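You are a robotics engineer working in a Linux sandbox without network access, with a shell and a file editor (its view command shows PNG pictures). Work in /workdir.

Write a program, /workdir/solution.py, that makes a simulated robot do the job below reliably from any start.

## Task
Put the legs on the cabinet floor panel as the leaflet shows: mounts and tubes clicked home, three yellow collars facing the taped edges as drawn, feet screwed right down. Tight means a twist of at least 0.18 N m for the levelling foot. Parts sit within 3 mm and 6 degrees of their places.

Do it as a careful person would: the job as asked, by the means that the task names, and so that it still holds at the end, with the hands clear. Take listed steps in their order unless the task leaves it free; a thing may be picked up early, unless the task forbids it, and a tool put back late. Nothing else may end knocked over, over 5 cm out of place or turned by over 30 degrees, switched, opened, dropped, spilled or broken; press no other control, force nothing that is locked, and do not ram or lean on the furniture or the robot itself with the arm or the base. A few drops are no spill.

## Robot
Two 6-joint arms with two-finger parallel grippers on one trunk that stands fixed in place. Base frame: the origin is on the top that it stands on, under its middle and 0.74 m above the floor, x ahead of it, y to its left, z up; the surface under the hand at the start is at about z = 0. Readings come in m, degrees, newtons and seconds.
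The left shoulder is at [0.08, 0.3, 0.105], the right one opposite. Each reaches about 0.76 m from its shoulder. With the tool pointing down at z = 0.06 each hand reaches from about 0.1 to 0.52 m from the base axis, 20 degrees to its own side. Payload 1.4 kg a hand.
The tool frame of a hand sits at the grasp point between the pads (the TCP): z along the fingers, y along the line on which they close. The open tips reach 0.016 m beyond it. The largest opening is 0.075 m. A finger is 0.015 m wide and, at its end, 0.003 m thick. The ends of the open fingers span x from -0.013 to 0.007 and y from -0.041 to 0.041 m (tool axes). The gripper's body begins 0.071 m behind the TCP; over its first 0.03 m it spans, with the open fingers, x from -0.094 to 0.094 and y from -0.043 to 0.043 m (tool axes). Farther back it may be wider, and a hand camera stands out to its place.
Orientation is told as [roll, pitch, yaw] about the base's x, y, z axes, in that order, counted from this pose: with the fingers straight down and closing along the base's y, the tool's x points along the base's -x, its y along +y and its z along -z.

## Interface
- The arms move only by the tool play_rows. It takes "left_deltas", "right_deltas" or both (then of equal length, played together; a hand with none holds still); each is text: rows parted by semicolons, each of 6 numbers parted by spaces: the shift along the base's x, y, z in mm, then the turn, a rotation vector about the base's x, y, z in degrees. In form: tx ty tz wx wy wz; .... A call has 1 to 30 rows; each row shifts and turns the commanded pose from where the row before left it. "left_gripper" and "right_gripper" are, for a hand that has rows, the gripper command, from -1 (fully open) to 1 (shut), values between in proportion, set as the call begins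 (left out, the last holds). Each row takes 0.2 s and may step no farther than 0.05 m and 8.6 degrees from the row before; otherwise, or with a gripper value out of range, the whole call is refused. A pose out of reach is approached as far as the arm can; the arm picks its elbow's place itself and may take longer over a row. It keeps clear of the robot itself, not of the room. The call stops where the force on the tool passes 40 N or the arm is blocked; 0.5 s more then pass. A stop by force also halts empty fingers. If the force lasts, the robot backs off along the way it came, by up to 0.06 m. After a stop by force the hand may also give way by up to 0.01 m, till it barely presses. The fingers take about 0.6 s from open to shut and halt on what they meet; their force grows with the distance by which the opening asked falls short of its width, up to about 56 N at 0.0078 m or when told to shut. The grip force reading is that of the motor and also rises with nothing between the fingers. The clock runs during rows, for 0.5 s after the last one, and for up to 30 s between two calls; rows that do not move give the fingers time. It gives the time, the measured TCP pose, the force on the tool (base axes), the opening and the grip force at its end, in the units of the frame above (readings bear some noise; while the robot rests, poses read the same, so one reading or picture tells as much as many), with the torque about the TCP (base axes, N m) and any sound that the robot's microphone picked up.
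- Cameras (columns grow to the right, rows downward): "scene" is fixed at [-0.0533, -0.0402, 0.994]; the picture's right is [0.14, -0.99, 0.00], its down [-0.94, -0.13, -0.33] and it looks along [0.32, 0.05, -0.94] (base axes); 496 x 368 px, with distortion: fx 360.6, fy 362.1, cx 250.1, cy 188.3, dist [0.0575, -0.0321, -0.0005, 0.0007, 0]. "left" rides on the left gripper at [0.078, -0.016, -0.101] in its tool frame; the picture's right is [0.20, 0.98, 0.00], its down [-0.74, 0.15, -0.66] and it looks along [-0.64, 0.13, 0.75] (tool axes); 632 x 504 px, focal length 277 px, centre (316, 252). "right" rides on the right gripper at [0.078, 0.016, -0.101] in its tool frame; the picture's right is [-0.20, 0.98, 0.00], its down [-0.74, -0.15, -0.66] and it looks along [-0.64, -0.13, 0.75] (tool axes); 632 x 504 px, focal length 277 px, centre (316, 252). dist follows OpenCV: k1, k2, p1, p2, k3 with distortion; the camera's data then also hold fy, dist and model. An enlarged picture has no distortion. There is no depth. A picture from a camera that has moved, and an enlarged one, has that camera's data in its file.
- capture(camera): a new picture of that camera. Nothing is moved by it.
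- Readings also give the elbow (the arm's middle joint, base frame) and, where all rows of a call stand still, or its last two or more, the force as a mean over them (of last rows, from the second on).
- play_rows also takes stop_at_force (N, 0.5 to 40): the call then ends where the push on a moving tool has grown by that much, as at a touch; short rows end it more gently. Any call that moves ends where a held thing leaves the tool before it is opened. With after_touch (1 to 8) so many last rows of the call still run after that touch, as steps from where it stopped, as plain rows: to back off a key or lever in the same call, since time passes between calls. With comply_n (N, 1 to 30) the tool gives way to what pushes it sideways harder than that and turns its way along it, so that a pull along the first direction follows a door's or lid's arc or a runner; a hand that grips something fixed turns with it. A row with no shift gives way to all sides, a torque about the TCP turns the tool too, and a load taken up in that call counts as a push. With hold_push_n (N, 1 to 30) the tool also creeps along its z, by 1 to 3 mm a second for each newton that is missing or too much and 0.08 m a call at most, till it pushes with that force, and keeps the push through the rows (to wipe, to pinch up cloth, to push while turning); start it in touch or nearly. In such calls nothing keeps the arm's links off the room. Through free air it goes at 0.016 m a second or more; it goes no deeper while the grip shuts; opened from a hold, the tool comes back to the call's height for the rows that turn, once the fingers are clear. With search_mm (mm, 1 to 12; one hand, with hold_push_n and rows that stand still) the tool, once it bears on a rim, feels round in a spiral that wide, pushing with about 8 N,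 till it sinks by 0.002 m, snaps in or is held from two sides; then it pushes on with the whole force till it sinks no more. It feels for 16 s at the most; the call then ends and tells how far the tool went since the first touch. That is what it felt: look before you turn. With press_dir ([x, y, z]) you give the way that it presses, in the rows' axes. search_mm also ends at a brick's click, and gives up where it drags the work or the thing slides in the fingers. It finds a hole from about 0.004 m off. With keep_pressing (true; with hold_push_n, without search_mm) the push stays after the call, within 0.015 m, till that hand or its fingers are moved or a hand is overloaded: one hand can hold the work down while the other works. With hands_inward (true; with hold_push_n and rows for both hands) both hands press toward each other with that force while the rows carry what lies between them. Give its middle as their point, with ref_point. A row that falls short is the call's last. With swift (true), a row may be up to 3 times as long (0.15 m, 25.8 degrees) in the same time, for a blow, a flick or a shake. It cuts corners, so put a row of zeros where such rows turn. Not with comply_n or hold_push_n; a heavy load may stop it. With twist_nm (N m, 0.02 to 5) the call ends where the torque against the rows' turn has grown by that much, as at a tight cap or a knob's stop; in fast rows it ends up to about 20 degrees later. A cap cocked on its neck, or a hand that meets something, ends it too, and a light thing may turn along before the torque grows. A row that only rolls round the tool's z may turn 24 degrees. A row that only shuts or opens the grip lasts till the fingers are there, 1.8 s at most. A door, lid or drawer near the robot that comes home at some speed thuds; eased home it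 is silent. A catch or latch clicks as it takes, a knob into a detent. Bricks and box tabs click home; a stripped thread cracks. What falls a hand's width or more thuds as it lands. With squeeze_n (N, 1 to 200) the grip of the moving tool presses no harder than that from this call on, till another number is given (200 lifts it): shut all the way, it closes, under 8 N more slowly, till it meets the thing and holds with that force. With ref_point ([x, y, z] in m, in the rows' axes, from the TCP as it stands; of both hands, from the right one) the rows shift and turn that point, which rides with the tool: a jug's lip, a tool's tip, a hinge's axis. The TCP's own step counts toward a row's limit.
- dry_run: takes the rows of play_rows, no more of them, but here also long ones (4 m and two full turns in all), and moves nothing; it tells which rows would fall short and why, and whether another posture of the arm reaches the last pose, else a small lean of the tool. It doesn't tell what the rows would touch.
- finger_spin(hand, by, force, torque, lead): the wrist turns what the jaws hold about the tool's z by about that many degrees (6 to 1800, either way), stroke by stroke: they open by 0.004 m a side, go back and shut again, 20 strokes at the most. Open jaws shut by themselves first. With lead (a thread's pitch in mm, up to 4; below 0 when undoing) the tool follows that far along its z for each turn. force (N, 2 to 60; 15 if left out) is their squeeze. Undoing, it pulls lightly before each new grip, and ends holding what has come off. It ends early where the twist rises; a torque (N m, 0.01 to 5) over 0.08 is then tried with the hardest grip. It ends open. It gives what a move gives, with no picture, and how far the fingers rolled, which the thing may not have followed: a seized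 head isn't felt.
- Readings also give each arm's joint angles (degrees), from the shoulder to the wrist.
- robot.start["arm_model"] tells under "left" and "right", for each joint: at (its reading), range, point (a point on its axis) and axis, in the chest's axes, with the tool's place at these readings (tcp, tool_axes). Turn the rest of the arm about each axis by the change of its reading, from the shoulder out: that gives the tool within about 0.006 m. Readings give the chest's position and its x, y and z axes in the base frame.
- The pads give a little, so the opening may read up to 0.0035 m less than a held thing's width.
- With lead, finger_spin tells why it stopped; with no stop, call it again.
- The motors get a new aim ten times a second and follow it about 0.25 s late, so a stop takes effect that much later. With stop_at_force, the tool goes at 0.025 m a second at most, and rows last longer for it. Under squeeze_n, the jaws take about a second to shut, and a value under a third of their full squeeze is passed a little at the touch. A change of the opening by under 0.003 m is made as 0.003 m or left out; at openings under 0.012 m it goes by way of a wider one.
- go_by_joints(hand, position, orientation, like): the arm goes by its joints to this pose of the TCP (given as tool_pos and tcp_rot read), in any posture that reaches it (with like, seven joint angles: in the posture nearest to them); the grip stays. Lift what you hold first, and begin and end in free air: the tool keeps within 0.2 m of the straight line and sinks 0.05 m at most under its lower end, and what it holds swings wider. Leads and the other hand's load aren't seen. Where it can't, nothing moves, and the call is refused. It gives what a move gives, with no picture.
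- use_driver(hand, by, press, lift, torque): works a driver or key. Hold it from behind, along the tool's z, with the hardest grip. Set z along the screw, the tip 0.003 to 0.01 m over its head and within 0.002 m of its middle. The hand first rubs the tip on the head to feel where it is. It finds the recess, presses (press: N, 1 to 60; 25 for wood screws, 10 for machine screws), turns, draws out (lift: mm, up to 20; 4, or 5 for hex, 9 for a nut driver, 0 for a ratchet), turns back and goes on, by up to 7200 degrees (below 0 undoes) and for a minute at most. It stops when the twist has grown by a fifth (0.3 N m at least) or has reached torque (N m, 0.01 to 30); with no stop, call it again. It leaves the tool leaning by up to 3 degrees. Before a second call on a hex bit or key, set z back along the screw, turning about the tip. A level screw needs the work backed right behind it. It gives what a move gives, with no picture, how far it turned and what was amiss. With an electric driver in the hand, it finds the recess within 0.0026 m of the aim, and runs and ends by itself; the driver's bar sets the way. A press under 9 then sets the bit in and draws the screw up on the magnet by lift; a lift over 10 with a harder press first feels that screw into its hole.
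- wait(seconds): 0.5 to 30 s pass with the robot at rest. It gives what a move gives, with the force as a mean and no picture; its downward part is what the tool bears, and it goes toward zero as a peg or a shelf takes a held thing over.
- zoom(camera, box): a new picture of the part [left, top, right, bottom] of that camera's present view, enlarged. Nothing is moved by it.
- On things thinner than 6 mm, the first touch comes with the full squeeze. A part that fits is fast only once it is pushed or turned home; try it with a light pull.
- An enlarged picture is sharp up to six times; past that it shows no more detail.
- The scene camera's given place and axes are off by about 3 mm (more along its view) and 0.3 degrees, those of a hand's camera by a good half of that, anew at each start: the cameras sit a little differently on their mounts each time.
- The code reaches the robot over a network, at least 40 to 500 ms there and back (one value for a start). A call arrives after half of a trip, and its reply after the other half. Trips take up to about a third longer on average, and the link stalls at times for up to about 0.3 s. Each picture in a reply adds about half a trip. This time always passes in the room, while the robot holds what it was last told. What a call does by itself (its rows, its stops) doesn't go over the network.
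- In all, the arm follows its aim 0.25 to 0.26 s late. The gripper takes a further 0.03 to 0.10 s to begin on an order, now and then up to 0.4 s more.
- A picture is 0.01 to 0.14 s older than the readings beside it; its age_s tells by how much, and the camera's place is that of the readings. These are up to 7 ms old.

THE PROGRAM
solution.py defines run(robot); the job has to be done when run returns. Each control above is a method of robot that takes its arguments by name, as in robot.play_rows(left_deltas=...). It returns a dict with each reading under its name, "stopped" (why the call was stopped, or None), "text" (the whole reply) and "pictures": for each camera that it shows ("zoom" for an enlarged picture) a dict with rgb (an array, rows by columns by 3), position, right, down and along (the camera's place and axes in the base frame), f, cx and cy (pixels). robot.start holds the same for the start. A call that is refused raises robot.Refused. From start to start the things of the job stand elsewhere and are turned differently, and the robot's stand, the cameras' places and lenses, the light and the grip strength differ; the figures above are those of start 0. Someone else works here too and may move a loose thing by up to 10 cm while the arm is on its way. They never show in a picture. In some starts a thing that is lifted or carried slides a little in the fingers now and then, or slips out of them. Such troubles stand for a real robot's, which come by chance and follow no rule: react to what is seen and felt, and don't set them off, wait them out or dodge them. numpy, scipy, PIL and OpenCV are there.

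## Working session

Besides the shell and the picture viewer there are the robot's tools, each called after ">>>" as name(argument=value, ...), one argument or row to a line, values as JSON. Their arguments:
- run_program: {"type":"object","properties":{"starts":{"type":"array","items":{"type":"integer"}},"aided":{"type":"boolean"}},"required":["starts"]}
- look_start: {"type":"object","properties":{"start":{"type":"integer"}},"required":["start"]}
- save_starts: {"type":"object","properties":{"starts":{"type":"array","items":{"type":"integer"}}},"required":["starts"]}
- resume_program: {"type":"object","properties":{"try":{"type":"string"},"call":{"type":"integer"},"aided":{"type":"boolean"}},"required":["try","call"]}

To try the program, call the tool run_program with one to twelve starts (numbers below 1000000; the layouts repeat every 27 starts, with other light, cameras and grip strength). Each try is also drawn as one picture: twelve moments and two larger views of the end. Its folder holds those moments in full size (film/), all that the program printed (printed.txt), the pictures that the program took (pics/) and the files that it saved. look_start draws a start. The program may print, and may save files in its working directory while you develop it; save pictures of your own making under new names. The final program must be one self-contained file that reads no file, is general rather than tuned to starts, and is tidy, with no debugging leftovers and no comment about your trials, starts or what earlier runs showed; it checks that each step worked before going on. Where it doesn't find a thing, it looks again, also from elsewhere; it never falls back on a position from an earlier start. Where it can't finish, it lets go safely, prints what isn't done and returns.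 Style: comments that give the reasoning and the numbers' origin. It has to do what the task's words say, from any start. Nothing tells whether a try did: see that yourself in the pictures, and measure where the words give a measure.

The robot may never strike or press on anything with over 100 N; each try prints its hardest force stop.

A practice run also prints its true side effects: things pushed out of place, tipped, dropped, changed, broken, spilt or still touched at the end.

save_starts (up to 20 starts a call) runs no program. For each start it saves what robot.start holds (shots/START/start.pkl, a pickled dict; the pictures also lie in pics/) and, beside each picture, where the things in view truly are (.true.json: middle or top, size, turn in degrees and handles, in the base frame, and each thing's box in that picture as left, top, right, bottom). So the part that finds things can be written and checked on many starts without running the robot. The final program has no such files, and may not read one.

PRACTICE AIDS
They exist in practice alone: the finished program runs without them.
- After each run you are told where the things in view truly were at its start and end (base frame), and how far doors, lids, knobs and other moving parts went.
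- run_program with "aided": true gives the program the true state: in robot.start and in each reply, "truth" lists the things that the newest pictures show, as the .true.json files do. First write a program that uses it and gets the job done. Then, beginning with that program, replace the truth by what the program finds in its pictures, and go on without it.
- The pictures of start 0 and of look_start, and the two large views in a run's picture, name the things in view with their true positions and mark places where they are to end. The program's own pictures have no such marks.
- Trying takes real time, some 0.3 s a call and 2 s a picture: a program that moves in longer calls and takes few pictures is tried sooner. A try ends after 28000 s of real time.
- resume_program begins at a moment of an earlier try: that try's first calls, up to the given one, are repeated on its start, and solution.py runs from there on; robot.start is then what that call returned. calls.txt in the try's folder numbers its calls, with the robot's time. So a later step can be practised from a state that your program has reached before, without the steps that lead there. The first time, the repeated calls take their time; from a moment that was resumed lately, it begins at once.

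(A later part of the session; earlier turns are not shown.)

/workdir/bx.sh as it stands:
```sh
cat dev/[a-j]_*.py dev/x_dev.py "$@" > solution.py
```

>>> run_program(
  starts=[0,4,8,9,10,14,16,17,18,19,30,111],
)

```text
start 0: the program ran to its end; ended at 32 s after 28 calls; force stops 0; side effects: none; picture: runs/062_start0/film.png
truly, at the start (base frame, m): cabinet floor panel middle [0.29, 0.059, 0.009], turned -91.0 degrees; plinth collar middle [0.395, 0.244, 0.012], turned -62.0 degrees; plinth collar middle [0.449, 0.342, 0.012], turned -95.0 degrees; plinth collar middle [0.487, 0.123, 0.012], turned -31.0 degrees; leg mount middle [0.197, 0.241, 0.018], turned -85.0 degrees; leg tube middle [0.374, -0.122, 0.052], turned -87.0 degrees; levelling foot middle [0.104, -0.063, 0.021], turned -75.0 degrees; leg mount middle [0.163, 0.356, 0.018], turned -104.0 degrees; leg tube middle [0.382, -0.211, 0.052], turned -77.0 degrees; levelling foot middle [0.182, -0.191, 0.021], turned -87.0 degrees; leg mount middle [0.292, 0.246, 0.018], turned -81.0 degrees; leg tube middle [0.502, -0.155, 0.052], turned -104.0 degrees; levelling foot middle [0.278, -0.144, 0.021], turned -61.0 degrees; leg mount middle [0.286, 0.344, 0.018], turned -104.0 degrees; leg tube middle [0.485, -0.247, 0.052], turned -69.0 degrees; levelling foot middle [0.297, -0.257, 0.021], turned -83.0 degrees
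truly, at the end (base frame, m): cabinet floor panel middle [0.29, 0.059, 0.009], turned -91.0 degrees; plinth collar middle [0.395, 0.244, 0.012], turned -62.0 degrees; plinth collar middle [0.449, 0.342, 0.012], turned -95.0 degrees; plinth collar middle [0.487, 0.123, 0.012], turned -31.0 degrees; leg mount middle [0.197, 0.241, 0.018], turned -85.0 degrees; leg tube middle [0.374, -0.122, 0.052], turned -87.0 degrees; levelling foot middle [0.104, -0.063, 0.021], turned -75.0 degrees; leg mount middle [0.163, 0.356, 0.018], turned -104.0 degrees; leg tube middle [0.382, -0.211, 0.052], turned -77.0 degrees; levelling foot middle [0.182, -0.191, 0.021], turned -87.0 degrees; leg mount middle [0.292, 0.246, 0.018], turned -81.0 degrees; leg tube middle [0.502, -0.155, 0.052], turned -104.0 degrees; levelling foot middle [0.278, -0.144, 0.021], turned -61.0 degrees; leg mount middle [0.286, 0.344, 0.018], turned -104.0 degrees; leg tube middle [0.485, -0.247, 0.052], turned -69.0 degrees; levelling foot middle [0.297, -0.257, 0.021], turned -83.0 degrees

start 4: the program ran to its end; ended at 40 s after 27 calls; force stops 0; side effects: none; picture: runs/062_start4/film.png
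truly, at the start (base frame, m): cabinet floor panel middle [0.358, 0.057, 0.009], turned -92.0 degrees; plinth collar middle [0.398, 0.238, 0.012], turned -86.0 degrees; plinth collar middle [0.368, 0.332, 0.012], turned -118.0 degrees; plinth collar middle [0.469, 0.322, 0.012], turned -10.0 degrees; leg mount middle [0.148, 0.173, 0.018], turned -97.0 degrees; leg tube middle [0.374, -0.155, 0.052], turned -99.0 degrees; levelling foot middle [0.209, -0.153, 0.021], turned -118.0 degrees; leg mount middle [0.182, 0.263, 0.018], turned -110.0 degrees; leg tube middle [0.387, -0.243, 0.052], turned -75.0 degrees; levelling foot middle [0.115, -0.162, 0.021], turned -56.0 degrees; leg mount middle [0.291, 0.253, 0.018], turned -82.0 degrees; leg tube middle [0.47, -0.137, 0.052], turned -124.0 degrees; levelling foot middle [0.295, -0.133, 0.021], turned -80.0 degrees; leg mount middle [0.25, 0.353, 0.018], turned -80.0 degrees; leg tube middle [0.519, -0.218, 0.052], turned -112.0 degrees; levelling foot middle [0.25, -0.244, 0.021], turned -94.0 degrees
truly, at the end (base frame, m): cabinet floor panel middle [0.358, 0.057, 0.009], turned -92.0 degrees; plinth collar middle [0.398, 0.238, 0.012], turned -86.0 degrees; plinth collar middle [0.368, 0.332, 0.012], turned -118.0 degrees; plinth collar middle [0.469, 0.322, 0.012], turned -10.0 degrees; leg mount middle [0.148, 0.173, 0.018], turned -97.0 degrees; leg tube middle [0.374, -0.155, 0.052], turned -99.0 degrees; levelling foot middle [0.209, -0.153, 0.021], turned -118.0 degrees; leg mount middle [0.182, 0.263, 0.018], turned -110.0 degrees; leg tube middle [0.387, -0.243, 0.052], turned -75.0 degrees; levelling foot middle [0.115, -0.162, 0.021], turned -56.0 degrees; leg mount middle [0.291, 0.253, 0.018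], turned -82.0 degrees; leg tube middle [0.47, -0.137, 0.052], turned -124.0 degrees; levelling foot middle [0.295, -0.133, 0.021], turned -80.0 degrees; leg tube middle [0.519, -0.218, 0.052], turned -112.0 degrees; levelling foot middle [0.25, -0.244, 0.021], turned -94.0 degrees; purple oven breaker middle [0.345, -0.316, 0.037], turned -90.0 degrees

start 8: the program ran to its end; ended at 40 s after 33 calls; force stops 0; side effects: none; picture: runs/062_start8/film.png
truly, at the start (base frame, m): cabinet floor panel middle [0.327, 0.034, 0.009], turned -89.0 degrees; plinth collar middle [0.415, 0.211, 0.012], turned -79.0 degrees; plinth collar middle [0.465, 0.332, 0.012], turned -122.0 degrees; plinth collar middle [0.51, 0.152, 0.012], turned 21.0 degrees; leg mount middle [0.164, 0.232, 0.018], turned -81.0 degrees; leg tube middle [0.401, -0.143, 0.052], turned -85.0 degrees; levelling foot middle [0.135, -0.083, 0.021], turned -61.0 degrees; leg mount middle [0.186, 0.344, 0.018], turned -96.0 degrees; leg tube middle [0.398, -0.253, 0.052], turned -101.0 degrees; levelling foot middle [0.228, -0.161, 0.021], turned -94.0 degrees; leg mount middle [0.318, 0.238, 0.018], turned -97.0 degrees; leg tube middle [0.483, -0.152, 0.052], turned -99.0 degrees; levelling foot middle [0.336, -0.154, 0.021], turned -89.0 degrees; leg mount middle [0.309, 0.339, 0.018], turned -94.0 degrees; leg tube middle [0.509, -0.24, 0.052], turned -86.0 degrees; levelling foot middle [0.253, -0.259, 0.021], turned -108.0 degrees
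truly, at the end (base frame, m): cabinet floor panel middle [0.327, 0.034, 0.009], turned -89.0 degrees; plinth collar middle [0.415, 0.211, 0.012], turned -79.0 degrees; plinth collar middle [0.465, 0.332, 0.012], turned -122.0 degrees; plinth collar middle [0.51, 0.152, 0.012], turned 21.0 degrees; leg mount middle [0.164, 0.232, 0.018], turned -81.0 degrees; leg tube middle [0.401, -0.143, 0.052], turned -85.0 degrees; levelling foot middle [0.135, -0.083, 0.021], turned -61.0 degrees; leg mount middle [0.186, 0.344, 0.018], turned -96.0 degrees; leg tube middle [0.398, -0.253, 0.052], turned -101.0 degrees; levelling foot middle [0.228, -0.161, 0.021], turned -94.0 degrees; leg mount middle [0.318, 0.238, 0.018], turned -97.0 degrees; leg tube middle [0.483, -0.152, 0.052], turned -99.0 degrees; levelling foot middle [0.336, -0.154, 0.021], turned -89.0 degrees; leg mount middle [0.309, 0.339, 0.018], turned -94.0 degrees; leg tube middle [0.509, -0.24, 0.052], turned -86.0 degrees; levelling foot middle [0.253, -0.259, 0.021], turned -108.0 degrees

start 9: the program ran to its end; ended at 34 s after 30 calls; force stops 0; side effects: none; picture: runs/062_start9/film.png
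truly, at the start (base frame, m): cabinet floor panel middle [0.365, 0.04, 0.009], turned -85.0 degrees; plinth collar middle [0.424, 0.236, 0.012], turned -78.0 degrees; plinth collar middle [0.468, 0.324, 0.012], turned -104.0 degrees; plinth collar middle [0.49, 0.253, 0.012], turned 0.0 degrees; leg mount middle [0.127, 0.145, 0.018], turned -105.0 degrees; leg tube middle [0.385, -0.159, 0.052], turned -89.0 degrees; levelling foot middle [0.126, -0.141, 0.021], turned -94.0 degrees; leg mount middle [0.208, 0.307, 0.018], turned -127.0 degrees; leg tube middle [0.394, -0.246, 0.052], turned -102.0 degrees; levelling foot middle [0.171, -0.234, 0.021], turned -74.0 degrees; leg mount middle [0.329, 0.243, 0.018], turned -88.0 degrees; leg tube middle [0.465, -0.144, 0.052], turned -86.0 degrees; levelling foot middle [0.302, -0.147, 0.021], turned -90.0 degrees; leg mount middle [0.306, 0.35, 0.018], turned -94.0 degrees; leg tube middle [0.486, -0.219, 0.052], turned -69.0 degrees; levelling foot middle [0.284, -0.231, 0.021], turned -91.0 degrees
truly, at the end (base frame, m): cabinet floor panel middle [0.365, 0.04, 0.009], turned -85.0 degrees; plinth collar middle [0.424, 0.236, 0.012], turned -78.0 degrees; plinth collar middle [0.468, 0.324, 0.012], turned -104.0 degrees; plinth collar middle [0.49, 0.253, 0.012], turned 0.0 degrees; leg mount middle [0.127, 0.145, 0.018], turned -105.0 degrees; leg tube middle [0.385, -0.159, 0.052], turned -89.0 degrees; levelling foot middle [0.126, -0.141, 0.021], turned -94.0 degrees; leg mount middle [0.208, 0.307, 0.018], turned -127.0 degrees; leg tube middle [0.394, -0.246, 0.052], turned -102.0 degrees; levelling foot middle [0.171, -0.234, 0.021], turned -74.0 degrees; leg mount middle [0.329, 0.243, 0.018],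 turned -88.0 degrees; leg tube middle [0.465, -0.144, 0.052], turned -86.0 degrees; levelling foot middle [0.302, -0.147, 0.021], turned -90.0 degrees; leg mount middle [0.306, 0.35, 0.018], turned -94.0 degrees; leg tube middle [0.486, -0.219, 0.052], turned -69.0 degrees; levelling foot middle [0.284, -0.231, 0.021], turned -91.0 degrees

start 10: the program ran to its end; ended at 39 s after 34 calls; force stops 0; side effects: legs leg2 is still touched; picture: runs/062_start10/film.png
truly, at the start (base frame, m): cabinet floor panel middle [0.336, 0.05, 0.009], turned -95.0 degrees; plinth collar middle [0.418, 0.248, 0.012], turned -93.0 degrees; plinth collar middle [0.42, 0.323, 0.012], turned -128.0 degrees; plinth collar middle [0.492, 0.264, 0.012], turned -4.0 degrees; leg mount middle [0.173, 0.256, 0.018], turned -93.0 degrees; leg tube middle [0.383, -0.158, 0.052], turned -99.0 degrees; levelling foot middle [0.11, -0.122, 0.021], turned -73.0 degrees; leg mount middle [0.158, 0.337, 0.018], turned -91.0 degrees; leg tube middle [0.376, -0.249, 0.053], turned -90.0 degrees; levelling foot middle [0.205, -0.179, 0.021], turned -77.0 degrees; leg mount middle [0.292, 0.251, 0.018], turned -96.0 degrees; leg tube middle [0.495, -0.144, 0.052], turned -75.0 degrees; levelling foot middle [0.291, -0.151, 0.021], turned -97.0 degrees; leg mount middle [0.281, 0.333, 0.018], turned -101.0 degrees; leg tube middle [0.491, -0.236, 0.052], turned -68.0 degrees; levelling foot middle [0.257, -0.262, 0.021], turned -90.0 degrees
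truly, at the end (base frame, m): cabinet floor panel middle [0.336, 0.05, 0.009], turned -95.0 degrees; plinth collar middle [0.418, 0.248, 0.012], turned -93.0 degrees; plinth collar middle [0.42, 0.323, 0.012], turned -128.0 degrees; plinth collar middle [0.492, 0.264, 0.012], turned -4.0 degrees; leg mount middle [0.173, 0.256, 0.018], turned -93.0 degrees; leg tube middle [0.383, -0.158, 0.052], turned -99.0 degrees; levelling foot middle [0.11, -0.122, 0.021], turned -73.0 degrees; leg mount middle [0.158, 0.337, 0.018], turned -91.0 degrees; leg tube middle [0.376, -0.249, 0.053], turned -90.0 degrees; levelling foot middle [0.205, -0.179, 0.021], turned -77.0 degrees; leg mount middle [0.292, 0.251, 0.018], turned -96.0 degrees; leg tube middle [0.495, -0.144, 0.052], turned -75.0 degrees; levelling foot middle [0.291, -0.151, 0.021], turned -97.0 degrees; leg mount middle [0.281, 0.333, 0.018], turned -101.0 degrees; leg tube middle [0.491, -0.236, 0.052], turned -68.0 degrees; levelling foot middle [0.257, -0.262, 0.021], turned -90.0 degrees

start 14: the program ran to its end; ended at 40 s after 33 calls; force stops 0; side effects: none; picture: runs/062_start14/film.png
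truly, at the start (base frame, m): cabinet floor panel middle [0.356, 0.054, 0.009], turned -93.0 degrees; plinth collar middle [0.419, 0.237, 0.012], turned -57.0 degrees; plinth collar middle [0.4, 0.355, 0.012], turned -84.0 degrees; plinth collar middle [0.497, 0.241, 0.012], turned -1.0 degrees; leg mount middle [0.151, 0.188, 0.018], turned -73.0 degrees; leg tube middle [0.372, -0.145, 0.052], turned -89.0 degrees; levelling foot middle [0.092, -0.094, 0.021], turned -71.0 degrees; leg mount middle [0.165, 0.286, 0.018], turned -80.0 degrees; leg tube middle [0.382, -0.24, 0.052], turned -98.0 degrees; levelling foot middle [0.201, -0.225, 0.021], turned -55.0 degrees; leg mount middle [0.263, 0.247, 0.018], turned -82.0 degrees; leg tube middle [0.432, -0.129, 0.052], turned -96.0 degrees; levelling foot middle [0.306, -0.147, 0.021], turned -95.0 degrees; leg mount middle [0.312, 0.352, 0.018], turned -78.0 degrees; leg tube middle [0.465, -0.246, 0.052], turned -67.0 degrees; levelling foot middle [0.306, -0.237, 0.021], turned -98.0 degrees
truly, at the end (base frame, m): cabinet floor panel middle [0.356, 0.054, 0.009], turned -93.0 degrees; plinth collar middle [0.419, 0.237, 0.012], turned -57.0 degrees; plinth collar middle [0.4, 0.355, 0.012], turned -84.0 degrees; plinth collar middle [0.497, 0.241, 0.012], turned -1.0 degrees; leg mount middle [0.151, 0.188, 0.018], turned -73.0 degrees; leg tube middle [0.372, -0.145, 0.052], turned -89.0 degrees; levelling foot middle [0.092, -0.094, 0.021], turned -71.0 degrees; leg mount middle [0.165, 0.286, 0.018], turned -80.0 degrees; leg tube middle [0.382, -0.24, 0.052], turned -98.0 degrees; levelling foot middle [0.201, -0.225, 0.021], turned -55.0 degrees; leg mount middle [0.263, 0.247, 0.018], turned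 -82.0 degrees; leg tube middle [0.432, -0.129, 0.052], turned -96.0 degrees; levelling foot middle [0.306, -0.147, 0.021], turned -95.0 degrees; leg mount middle [0.312, 0.352, 0.018], turned -78.0 degrees; leg tube middle [0.465, -0.246, 0.052], turned -67.0 degrees; levelling foot middle [0.306, -0.237, 0.021], turned -98.0 degrees

start 16: the program ran to its end; ended at 30 s after 26 calls; force stops 0; side effects: none; picture: runs/062_start16/film.png
truly, at the start (base frame, m): cabinet floor panel middle [0.273, 0.045, 0.009], turned -95.0 degrees; plinth collar middle [0.469, 0.148, 0.012], turned -102.0 degrees; plinth collar middle [0.38, 0.241, 0.012], turned -93.0 degrees; plinth collar middle [0.517, 0.271, 0.012], turned -6.0 degrees; leg mount middle [0.19, 0.255, 0.018], turned -91.0 degrees; leg tube middle [0.499, -0.041, 0.052], turned -113.0 degrees; levelling foot middle [0.227, -0.152, 0.021], turned -90.0 degrees; leg mount middle [0.162, 0.344, 0.018], turned -93.0 degrees; leg tube middle [0.382, -0.216, 0.052], turned -83.0 degrees; levelling foot middle [0.229, -0.273, 0.021], turned -92.0 degrees; leg mount middle [0.291, 0.248, 0.018], turned -77.0 degrees; leg tube middle [0.478, -0.146, 0.052], turned -93.0 degrees; levelling foot middle [0.325, -0.144, 0.021], turned -98.0 degrees; leg mount middle [0.248, 0.347, 0.018], turned -67.0 degrees; leg tube middle [0.464, -0.253, 0.052], turned -126.0 degrees; levelling foot middle [0.306, -0.25, 0.021], turned -73.0 degrees
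truly, at the end (base frame, m): cabinet floor panel middle [0.273, 0.045, 0.009], turned -95.0 degrees; plinth collar middle [0.469, 0.148, 0.012], turned -102.0 degrees; plinth collar middle [0.38, 0.241, 0.012], turned -93.0 degrees; plinth collar middle [0.517, 0.271, 0.012], turned -6.0 degrees; leg mount middle [0.19, 0.255, 0.018], turned -91.0 degrees; leg tube middle [0.499, -0.041, 0.052], turned -113.0 degrees; levelling foot middle [0.227, -0.152, 0.021], turned -90.0 degrees; leg tube middle [0.382, -0.216, 0.052], turned -83.0 degrees; levelling foot middle [0.229, -0.273, 0.021], turned -92.0 degrees; leg tube middle [0.478, -0.146, 0.052], turned -93.0 degrees; levelling foot middle [0.325, -0.144, 0.021], turned -98.0 degrees; leg tube middle [0.464, -0.253, 0.052], turned -126.0 degrees; levelling foot middle [0.306, -0.25, 0.021], turned -73.0 degrees; purple oven breaker middle [0.345, -0.316, 0.037], turned -90.0 degrees; pink fridge breaker middle [0.345, -0.365, 0.037], turned -90.0 degrees; black hob breaker middle [0.345, -0.414, 0.037], turned -90.0 degrees

start 17: the program ran to its end; ended at 47 s after 32 calls; force stops 0; side effects: none; picture: runs/062_start17/film.png
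truly, at the start (base frame, m): cabinet floor panel middle [0.355, 0.054, 0.009], turned -90.0 degrees; plinth collar middle [0.411, 0.243, 0.012], turned -75.0 degrees; plinth collar middle [0.449, 0.34, 0.012], turned -115.0 degrees; plinth collar middle [0.486, 0.247, 0.012], turned 7.0 degrees; leg mount middle [0.085, 0.149, 0.018], turned -50.0 degrees; leg tube middle [0.372, -0.132, 0.052], turned -103.0 degrees; levelling foot middle [0.161, -0.026, 0.021], turned -105.0 degrees; leg mount middle [0.193, 0.259, 0.018], turned -92.0 degrees; leg tube middle [0.389, -0.209, 0.052], turned -118.0 degrees; levelling foot middle [0.207, -0.133, 0.021], turned -91.0 degrees; leg mount middle [0.315, 0.24, 0.018], turned -92.0 degrees; leg tube middle [0.482, -0.155, 0.052], turned -68.0 degrees; levelling foot middle [0.285, -0.132, 0.021], turned -92.0 degrees; leg mount middle [0.325, 0.349, 0.018], turned -93.0 degrees; leg tube middle [0.493, -0.24, 0.052], turned -78.0 degrees; levelling foot middle [0.271, -0.214, 0.021], turned -98.0 degrees
truly, at the end (base frame, m): cabinet floor panel middle [0.355, 0.054, 0.009], turned -90.0 degrees; plinth collar middle [0.411, 0.243, 0.012], turned -75.0 degrees; plinth collar middle [0.449, 0.34, 0.012], turned -115.0 degrees; plinth collar middle [0.486, 0.247, 0.012], turned 7.0 degrees; leg mount middle [0.085, 0.149, 0.018], turned -50.0 degrees; leg tube middle [0.372, -0.132, 0.052], turned -103.0 degrees; levelling foot middle [0.161, -0.026, 0.021], turned -105.0 degrees; leg mount middle [0.193, 0.259, 0.018], turned -92.0 degrees; leg tube middle [0.389, -0.209, 0.052], turned -118.0 degrees; levelling foot middle [0.207, -0.133, 0.021], turned -91.0 degrees; leg mount middle [0.315, 0.24, 0.018],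 turned -92.0 degrees; leg tube middle [0.482, -0.155, 0.052], turned -68.0 degrees; levelling foot middle [0.285, -0.132, 0.021], turned -92.0 degrees; leg mount middle [0.325, 0.349, 0.018], turned -93.0 degrees; leg tube middle [0.493, -0.24, 0.052], turned -78.0 degrees; levelling foot middle [0.271, -0.214, 0.021], turned -98.0 degrees

start 18: the program ran to its end; ended at 48 s after 33 calls; force stops 0; side effects: none; picture: runs/062_start18/film.png
truly, at the start (base frame, m): cabinet floor panel middle [0.307, 0.043, 0.009], turned -97.0 degrees; plinth collar middle [0.403, 0.231, 0.012], turned -80.0 degrees; plinth collar middle [0.366, 0.325, 0.012], turned -83.0 degrees; plinth collar middle [0.45, 0.317, 0.012], turned -17.0 degrees; leg mount middle [0.105, 0.137, 0.018], turned -116.0 degrees; leg tube middle [0.38, -0.151, 0.052], turned -81.0 degrees; levelling foot middle [0.21, -0.155, 0.021], turned -85.0 degrees; leg mount middle [0.183, 0.342, 0.018], turned -63.0 degrees; leg tube middle [0.375, -0.215, 0.052], turned -90.0 degrees; levelling foot middle [0.216, -0.232, 0.021], turned -91.0 degrees; leg mount middle [0.32, 0.238, 0.018], turned -84.0 degrees; leg tube middle [0.447, -0.15, 0.052], turned -107.0 degrees; levelling foot middle [0.296, -0.153, 0.021], turned -90.0 degrees; leg mount middle [0.224, 0.245, 0.018], turned -89.0 degrees; leg tube middle [0.446, -0.282, 0.052], turned -94.0 degrees; levelling foot middle [0.309, -0.231, 0.021], turned -94.0 degrees
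truly, at the end (base frame, m): cabinet floor panel middle [0.307, 0.043, 0.009], turned -97.0 degrees; plinth collar middle [0.403, 0.231, 0.012], turned -80.0 degrees; plinth collar middle [0.366, 0.325, 0.012], turned -83.0 degrees; plinth collar middle [0.45, 0.317, 0.012], turned -17.0 degrees; leg mount middle [0.105, 0.137, 0.018], turned -116.0 degrees; leg tube middle [0.38, -0.151, 0.052], turned -81.0 degrees; levelling foot middle [0.21, -0.155, 0.021], turned -85.0 degrees; leg mount middle [0.183, 0.342, 0.018], turned -63.0 degrees; leg tube middle [0.375, -0.215, 0.052], turned -90.0 degrees; levelling foot middle [0.216, -0.232, 0.021], turned -91.0 degrees; leg mount middle [0.32, 0.238, 0.018], turned -84.0 degrees; leg tube middle [0.447, -0.15, 0.052], turned -107.0 degrees; levelling foot middle [0.296, -0.153, 0.021], turned -90.0 degrees; leg mount middle [0.224, 0.245, 0.018], turned -89.0 degrees; leg tube middle [0.446, -0.282, 0.052], turned -94.0 degrees; levelling foot middle [0.309, -0.231, 0.021], turned -94.0 degrees

start 19: the program ran to its end; ended at 39 s after 34 calls; force stops 0; side effects: none; picture: runs/062_start19/film.png
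truly, at the start (base frame, m): cabinet floor panel middle [0.3, 0.049, 0.009], turned -87.0 degrees; plinth collar middle [0.369, 0.248, 0.012], turned -89.0 degrees; plinth collar middle [0.392, 0.332, 0.012], turned -106.0 degrees; plinth collar middle [0.464, 0.283, 0.012], turned 1.0 degrees; leg mount middle [0.108, 0.158, 0.018], turned -69.0 degrees; leg tube middle [0.366, -0.133, 0.052], turned -89.0 degrees; levelling foot middle [0.192, -0.147, 0.021], turned -56.0 degrees; leg mount middle [0.227, 0.32, 0.018], turned -72.0 degrees; leg tube middle [0.403, -0.213, 0.052], turned -95.0 degrees; levelling foot middle [0.109, -0.165, 0.021], turned -95.0 degrees; leg mount middle [0.287, 0.237, 0.018], turned -91.0 degrees; leg tube middle [0.495, -0.086, 0.052], turned -102.0 degrees; levelling foot middle [0.286, -0.157, 0.021], turned -99.0 degrees; leg mount middle [0.313, 0.349, 0.018], turned -85.0 degrees; leg tube middle [0.495, -0.175, 0.052], turned -66.0 degrees; levelling foot middle [0.293, -0.257, 0.021], turned -70.0 degrees
truly, at the end (base frame, m): cabinet floor panel middle [0.3, 0.049, 0.009], turned -87.0 degrees; plinth collar middle [0.369, 0.248, 0.012], turned -89.0 degrees; plinth collar middle [0.392, 0.332, 0.012], turned -106.0 degrees; plinth collar middle [0.464, 0.283, 0.012], turned 1.0 degrees; leg mount middle [0.108, 0.158, 0.018], turned -69.0 degrees; leg tube middle [0.366, -0.133, 0.052], turned -89.0 degrees; levelling foot middle [0.192, -0.147, 0.021], turned -56.0 degrees; leg mount middle [0.227, 0.32, 0.018], turned -72.0 degrees; leg tube middle [0.403, -0.213, 0.052], turned -95.0 degrees; levelling foot middle [0.109, -0.165, 0.021], turned -95.0 degrees; leg mount middle [0.287, 0.237, 0.018], turned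 -91.0 degrees; leg tube middle [0.495, -0.086, 0.052], turned -102.0 degrees; levelling foot middle [0.286, -0.157, 0.021], turned -99.0 degrees; leg mount middle [0.313, 0.349, 0.018], turned -85.0 degrees; leg tube middle [0.495, -0.175, 0.052], turned -66.0 degrees; levelling foot middle [0.293, -0.257, 0.021], turned -70.0 degrees

start 30: the program ran to its end; ended at 33 s after 21 calls; force stops 0; side effects: none; picture: runs/062_start30/film.png
truly, at the start (base frame, m): cabinet floor panel middle [0.35, 0.036, 0.009], turned -88.0 degrees; plinth collar middle [0.412, 0.243, 0.012], turned -76.0 degrees; plinth collar middle [0.437, 0.351, 0.012], turned -120.0 degrees; plinth collar middle [0.492, 0.231, 0.012], turned 3.0 degrees; leg mount middle [0.123, 0.195, 0.018], turned -97.0 degrees; leg tube middle [0.383, -0.159, 0.052], turned -81.0 degrees; levelling foot middle [0.122, -0.12, 0.021], turned -70.0 degrees; leg mount middle [0.21, 0.281, 0.018], turned -106.0 degrees; leg tube middle [0.393, -0.256, 0.052], turned -94.0 degrees; levelling foot middle [0.206, -0.229, 0.021], turned -105.0 degrees; leg mount middle [0.311, 0.243, 0.018], turned -82.0 degrees; leg tube middle [0.469, -0.145, 0.052], turned -106.0 degrees; levelling foot middle [0.306, -0.164, 0.021], turned -90.0 degrees; leg mount middle [0.319, 0.326, 0.018], turned -83.0 degrees; leg tube middle [0.497, -0.229, 0.052], turned -75.0 degrees; levelling foot middle [0.305, -0.257, 0.021], turned -87.0 degrees
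truly, at the end (base frame, m): cabinet floor panel middle [0.35, 0.036, 0.009], turned -88.0 degrees; plinth collar middle [0.412, 0.243, 0.012], turned -76.0 degrees; plinth collar middle [0.437, 0.351, 0.012], turned -120.0 degrees; plinth collar middle [0.492, 0.231, 0.012], turned 3.0 degrees; leg mount middle [0.123, 0.195, 0.018], turned -97.0 degrees; leg tube middle [0.383, -0.159, 0.052], turned -81.0 degrees; levelling foot middle [0.122, -0.12, 0.021], turned -70.0 degrees; leg tube middle [0.393, -0.256, 0.052], turned -94.0 degrees; levelling foot middle [0.206, -0.229, 0.021], turned -105.0 degrees; leg mount middle [0.311, 0.243, 0.018], turned -82.0 degrees; leg tube middle [0.469, -0.145, 0.052], turned -106.0 degrees; levelling foot middle [0.306, -0.164, 0.021], turned -90.0 degrees; leg mount middle [0.319, 0.326, 0.018], turned -83.0 degrees; leg tube middle [0.497, -0.229, 0.052], turned -75.0 degrees; levelling foot middle [0.305, -0.257, 0.021], turned -87.0 degrees; purple oven breaker middle [0.345, -0.316, 0.037], turned -90.0 degrees

start 111: the program ran to its end; ended at 26 s after 21 calls; force stops 0; side effects: none; picture: runs/062_start111/film.png
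truly, at the start (base frame, m): cabinet floor panel middle [0.35, 0.036, 0.009], turned -88.0 degrees; plinth collar middle [0.412, 0.243, 0.012], turned -76.0 degrees; plinth collar middle [0.437, 0.351, 0.012], turned -120.0 degrees; plinth collar middle [0.492, 0.231, 0.012], turned 3.0 degrees; leg mount middle [0.123, 0.195, 0.018], turned -97.0 degrees; leg tube middle [0.383, -0.159, 0.052], turned -81.0 degrees; levelling foot middle [0.122, -0.12, 0.021], turned -70.0 degrees; leg mount middle [0.21, 0.281, 0.018], turned -106.0 degrees; leg tube middle [0.393, -0.256, 0.052], turned -94.0 degrees; levelling foot middle [0.206, -0.229, 0.021], turned -105.0 degrees; leg mount middle [0.311, 0.243, 0.018], turned -82.0 degrees; leg tube middle [0.469, -0.145, 0.052], turned -106.0 degrees; levelling foot middle [0.306, -0.164, 0.021], turned -90.0 degrees; leg mount middle [0.319, 0.326, 0.018], turned -83.0 degrees; leg tube middle [0.497, -0.229, 0.052], turned -75.0 degrees; levelling foot middle [0.305, -0.257, 0.021], turned -87.0 degrees
truly, at the end (base frame, m): cabinet floor panel middle [0.35, 0.036, 0.009], turned -88.0 degrees; plinth collar middle [0.412, 0.243, 0.012], turned -76.0 degrees; plinth collar middle [0.437, 0.351, 0.012], turned -120.0 degrees; plinth collar middle [0.492, 0.231, 0.012], turned 3.0 degrees; leg mount middle [0.123, 0.195, 0.018], turned -97.0 degrees; leg tube middle [0.383, -0.159, 0.052], turned -81.0 degrees; levelling foot middle [0.122, -0.12, 0.021], turned -70.0 degrees; leg mount middle [0.21, 0.281, 0.018], turned -106.0 degrees; leg tube middle [0.393, -0.256, 0.052], turned -94.0 degrees; levelling foot middle [0.206, -0.229, 0.021], turned -105.0 degrees; leg mount middle [0.311, 0.243, 0.018], turned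 -82.0 degrees; leg tube middle [0.469, -0.145, 0.052], turned -106.0 degrees; levelling foot middle [0.306, -0.164, 0.021], turned -90.0 degrees; leg mount middle [0.319, 0.326, 0.018], turned -83.0 degrees; leg tube middle [0.497, -0.229, 0.052], turned -75.0 degrees; levelling foot middle [0.305, -0.257, 0.021], turned -87.0 degrees
```

```bash
cd /workdir && sh bx.sh; for s in 0 4 8 9 10 14 16 17 18 19 30 111; do echo == $s; grep "^probe\|^T\|stopped" runs/062_start$s/log.txt | cut -c1-170; done
```

```text
== 0
probe 36 -20 q [ 36.2 -37.   94.5  80.1  90.2   0.4] elbow [-52.1 382.  316. ] ['the left forearm leant on something, up to 8 N'] [ 1.1 -0.5  1.6]
probe 50 -20 q [ 50.1 -26.2  87.7  79.9  90.1   0.1] elbow [ -2.  374.  342.2] ['the left forearm leant on something, up to 7 N'] [ 0.2 -0.3  1.5]
== 4
probe 36 -20 q [ 36.  -34.7  93.   79.9  89.8  -0.1] elbow [-46.  377.1 322. ] ['the left forearm leant on something, up to 7 N'] [0.5 0.1 0.8]
probe 50 -20 q [ 50.3 -27.3  88.6  80.   90.5   0.3] elbow [ -4.9 377.8 340.1] ['the left forearm leant on something, up to 8 N'] [1.2 0.6 2.1]
== 8
probe 36 -20 q [ 35.4 -42.9  97.8  80.   89.3  -0.5] elbow [-69.8 392.1 299.3] [] [-1.  -0.5  0.7]
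probe 50 -20 q [ 50.3 -27.5  88.5  79.9  90.3   0.3] elbow [ -4.9 378.1 339.1] ['the left forearm leant on something, up to 7 N'] [ 0.4 -0.5  3.6]
== 9
probe 36 -20 q [ 36.3 -38.5  95.4  79.9  90.2   0.2] elbow [-56.1 384.9 311.9] ['the left forearm leant on something, up to 13 N'] [ 0.  -0.2  0.6]
probe 50 -20 q [ 49.6 -27.3  88.9  79.9  89.5  -0.4] elbow [ -5.  377.  340.1] ['the left forearm leant on something, up to 9 N'] [-0.5 -2.   2.1]
== 10
probe 36 -20 q [ 35.8 -41.6  97.3  79.6  89.7  -0.2] elbow [-66.  391.1 302.9] [] [ 0.6 -0.6  0.2]
probe 50 -20 q [ 50.3 -28.9  89.7  80.   90.3   0.1] elbow [ -8.9 383.  336. ] ['the left forearm leant on something, up to 9 N'] [ 0.7 -1.6  1.6]
== 14
probe 36 -20 q [ 36.2 -41.3  96.6  79.9  90.4   0.1] elbow [-64.  390.9 303. ] [] [-0.7 -0.2  1.1]
probe 50 -20 q [ 49.5 -28.4  88.9  80.2  89.7  -0.2] elbow [ -9.  380.1 337. ] ['the left forearm leant on something, up to 7 N'] [ 0.3 -0.1  0.8]
== 16
probe 36 -20 q [ 35.9 -33.9  92.5  80.1  89.9   0. ] elbow [-43.2 375.1 324. ] ['the left forearm leant on something, up to 8 N'] [2.3 1.2 3.2]
probe 50 -20 q [ 49.9 -26.1  87.8  80.2  89.8  -0.1] elbow [ -2.  374.  341.9] ['the left forearm leant on something, up to 5 N'] [ 1.4 -0.6  1.2]
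== 17
probe 36 -20 q [ 36.9 -41.9  96.8  80.   90.5   0.5] elbow [-65.1 394.1 301.9] [] [0.3 0.9 0.5]
probe 50 -20 q [ 50.  -27.2  88.6  80.   90.1   0. ] elbow [ -5.  376.9 340. ] ['the left forearm leant on something, up to 9 N'] [ 0.2 -1.9  1.3]
== 18
probe 36 -20 q [ 35.6 -43.   97.5  80.1  89.6  -0.5] elbow [-69.9 393.1 298. ] [] [1.5 0.7 2.8]
probe 50 -20 q [ 50.1 -27.   88.6  80.   90.1   0. ] elbow [ -4.  377.  339.9] ['the left forearm leant on something, up to 8 N'] [ 2.5 -0.8  2.8]
== 19
probe 36 -20 q [ 35.9 -42.8  97.6  80.   89.9   0. ] elbow [-68.8 393.  299. ] [] [0.8 0.8 0.9]
probe 50 -20 q [ 50.  -28.5  89.   80.   89.9  -0.1] elbow [ -7.9 381.  337. ] ['the left forearm leant on something, up to 4 N'] [0.7 0.3 0. ]
== 30
probe 36 -20 q [ 35.8 -28.9  89.4  80.1  89.7  -0.2] elbow [-27. 363. 336.] ['the left forearm leant on something, up to 10 N'] [0.9 0.6 1.2]
probe 50 -20 q [ 49.8 -24.8  87.1  80.1  89.8  -0.2] elbow [  0.9 369.  345. ] ['the left forearm leant on something, up to 6 N'] [1.5 0.  0.4]
== 111
probe 36 -20 q [ 36.  -28.8  89.4  79.9  89.8  -0.3] elbow [-27.1 363.  336. ] ['the left forearm leant on something, up to 10 N'] [ 1.  -0.4  0.6]
probe 50 -20 q [ 49.8 -24.9  87.5  79.9  90.1  -0.1] elbow [  1.1 370.  343.9] ['the left forearm leant on something, up to 9 N'] [2.8 0.3 0.5]
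```

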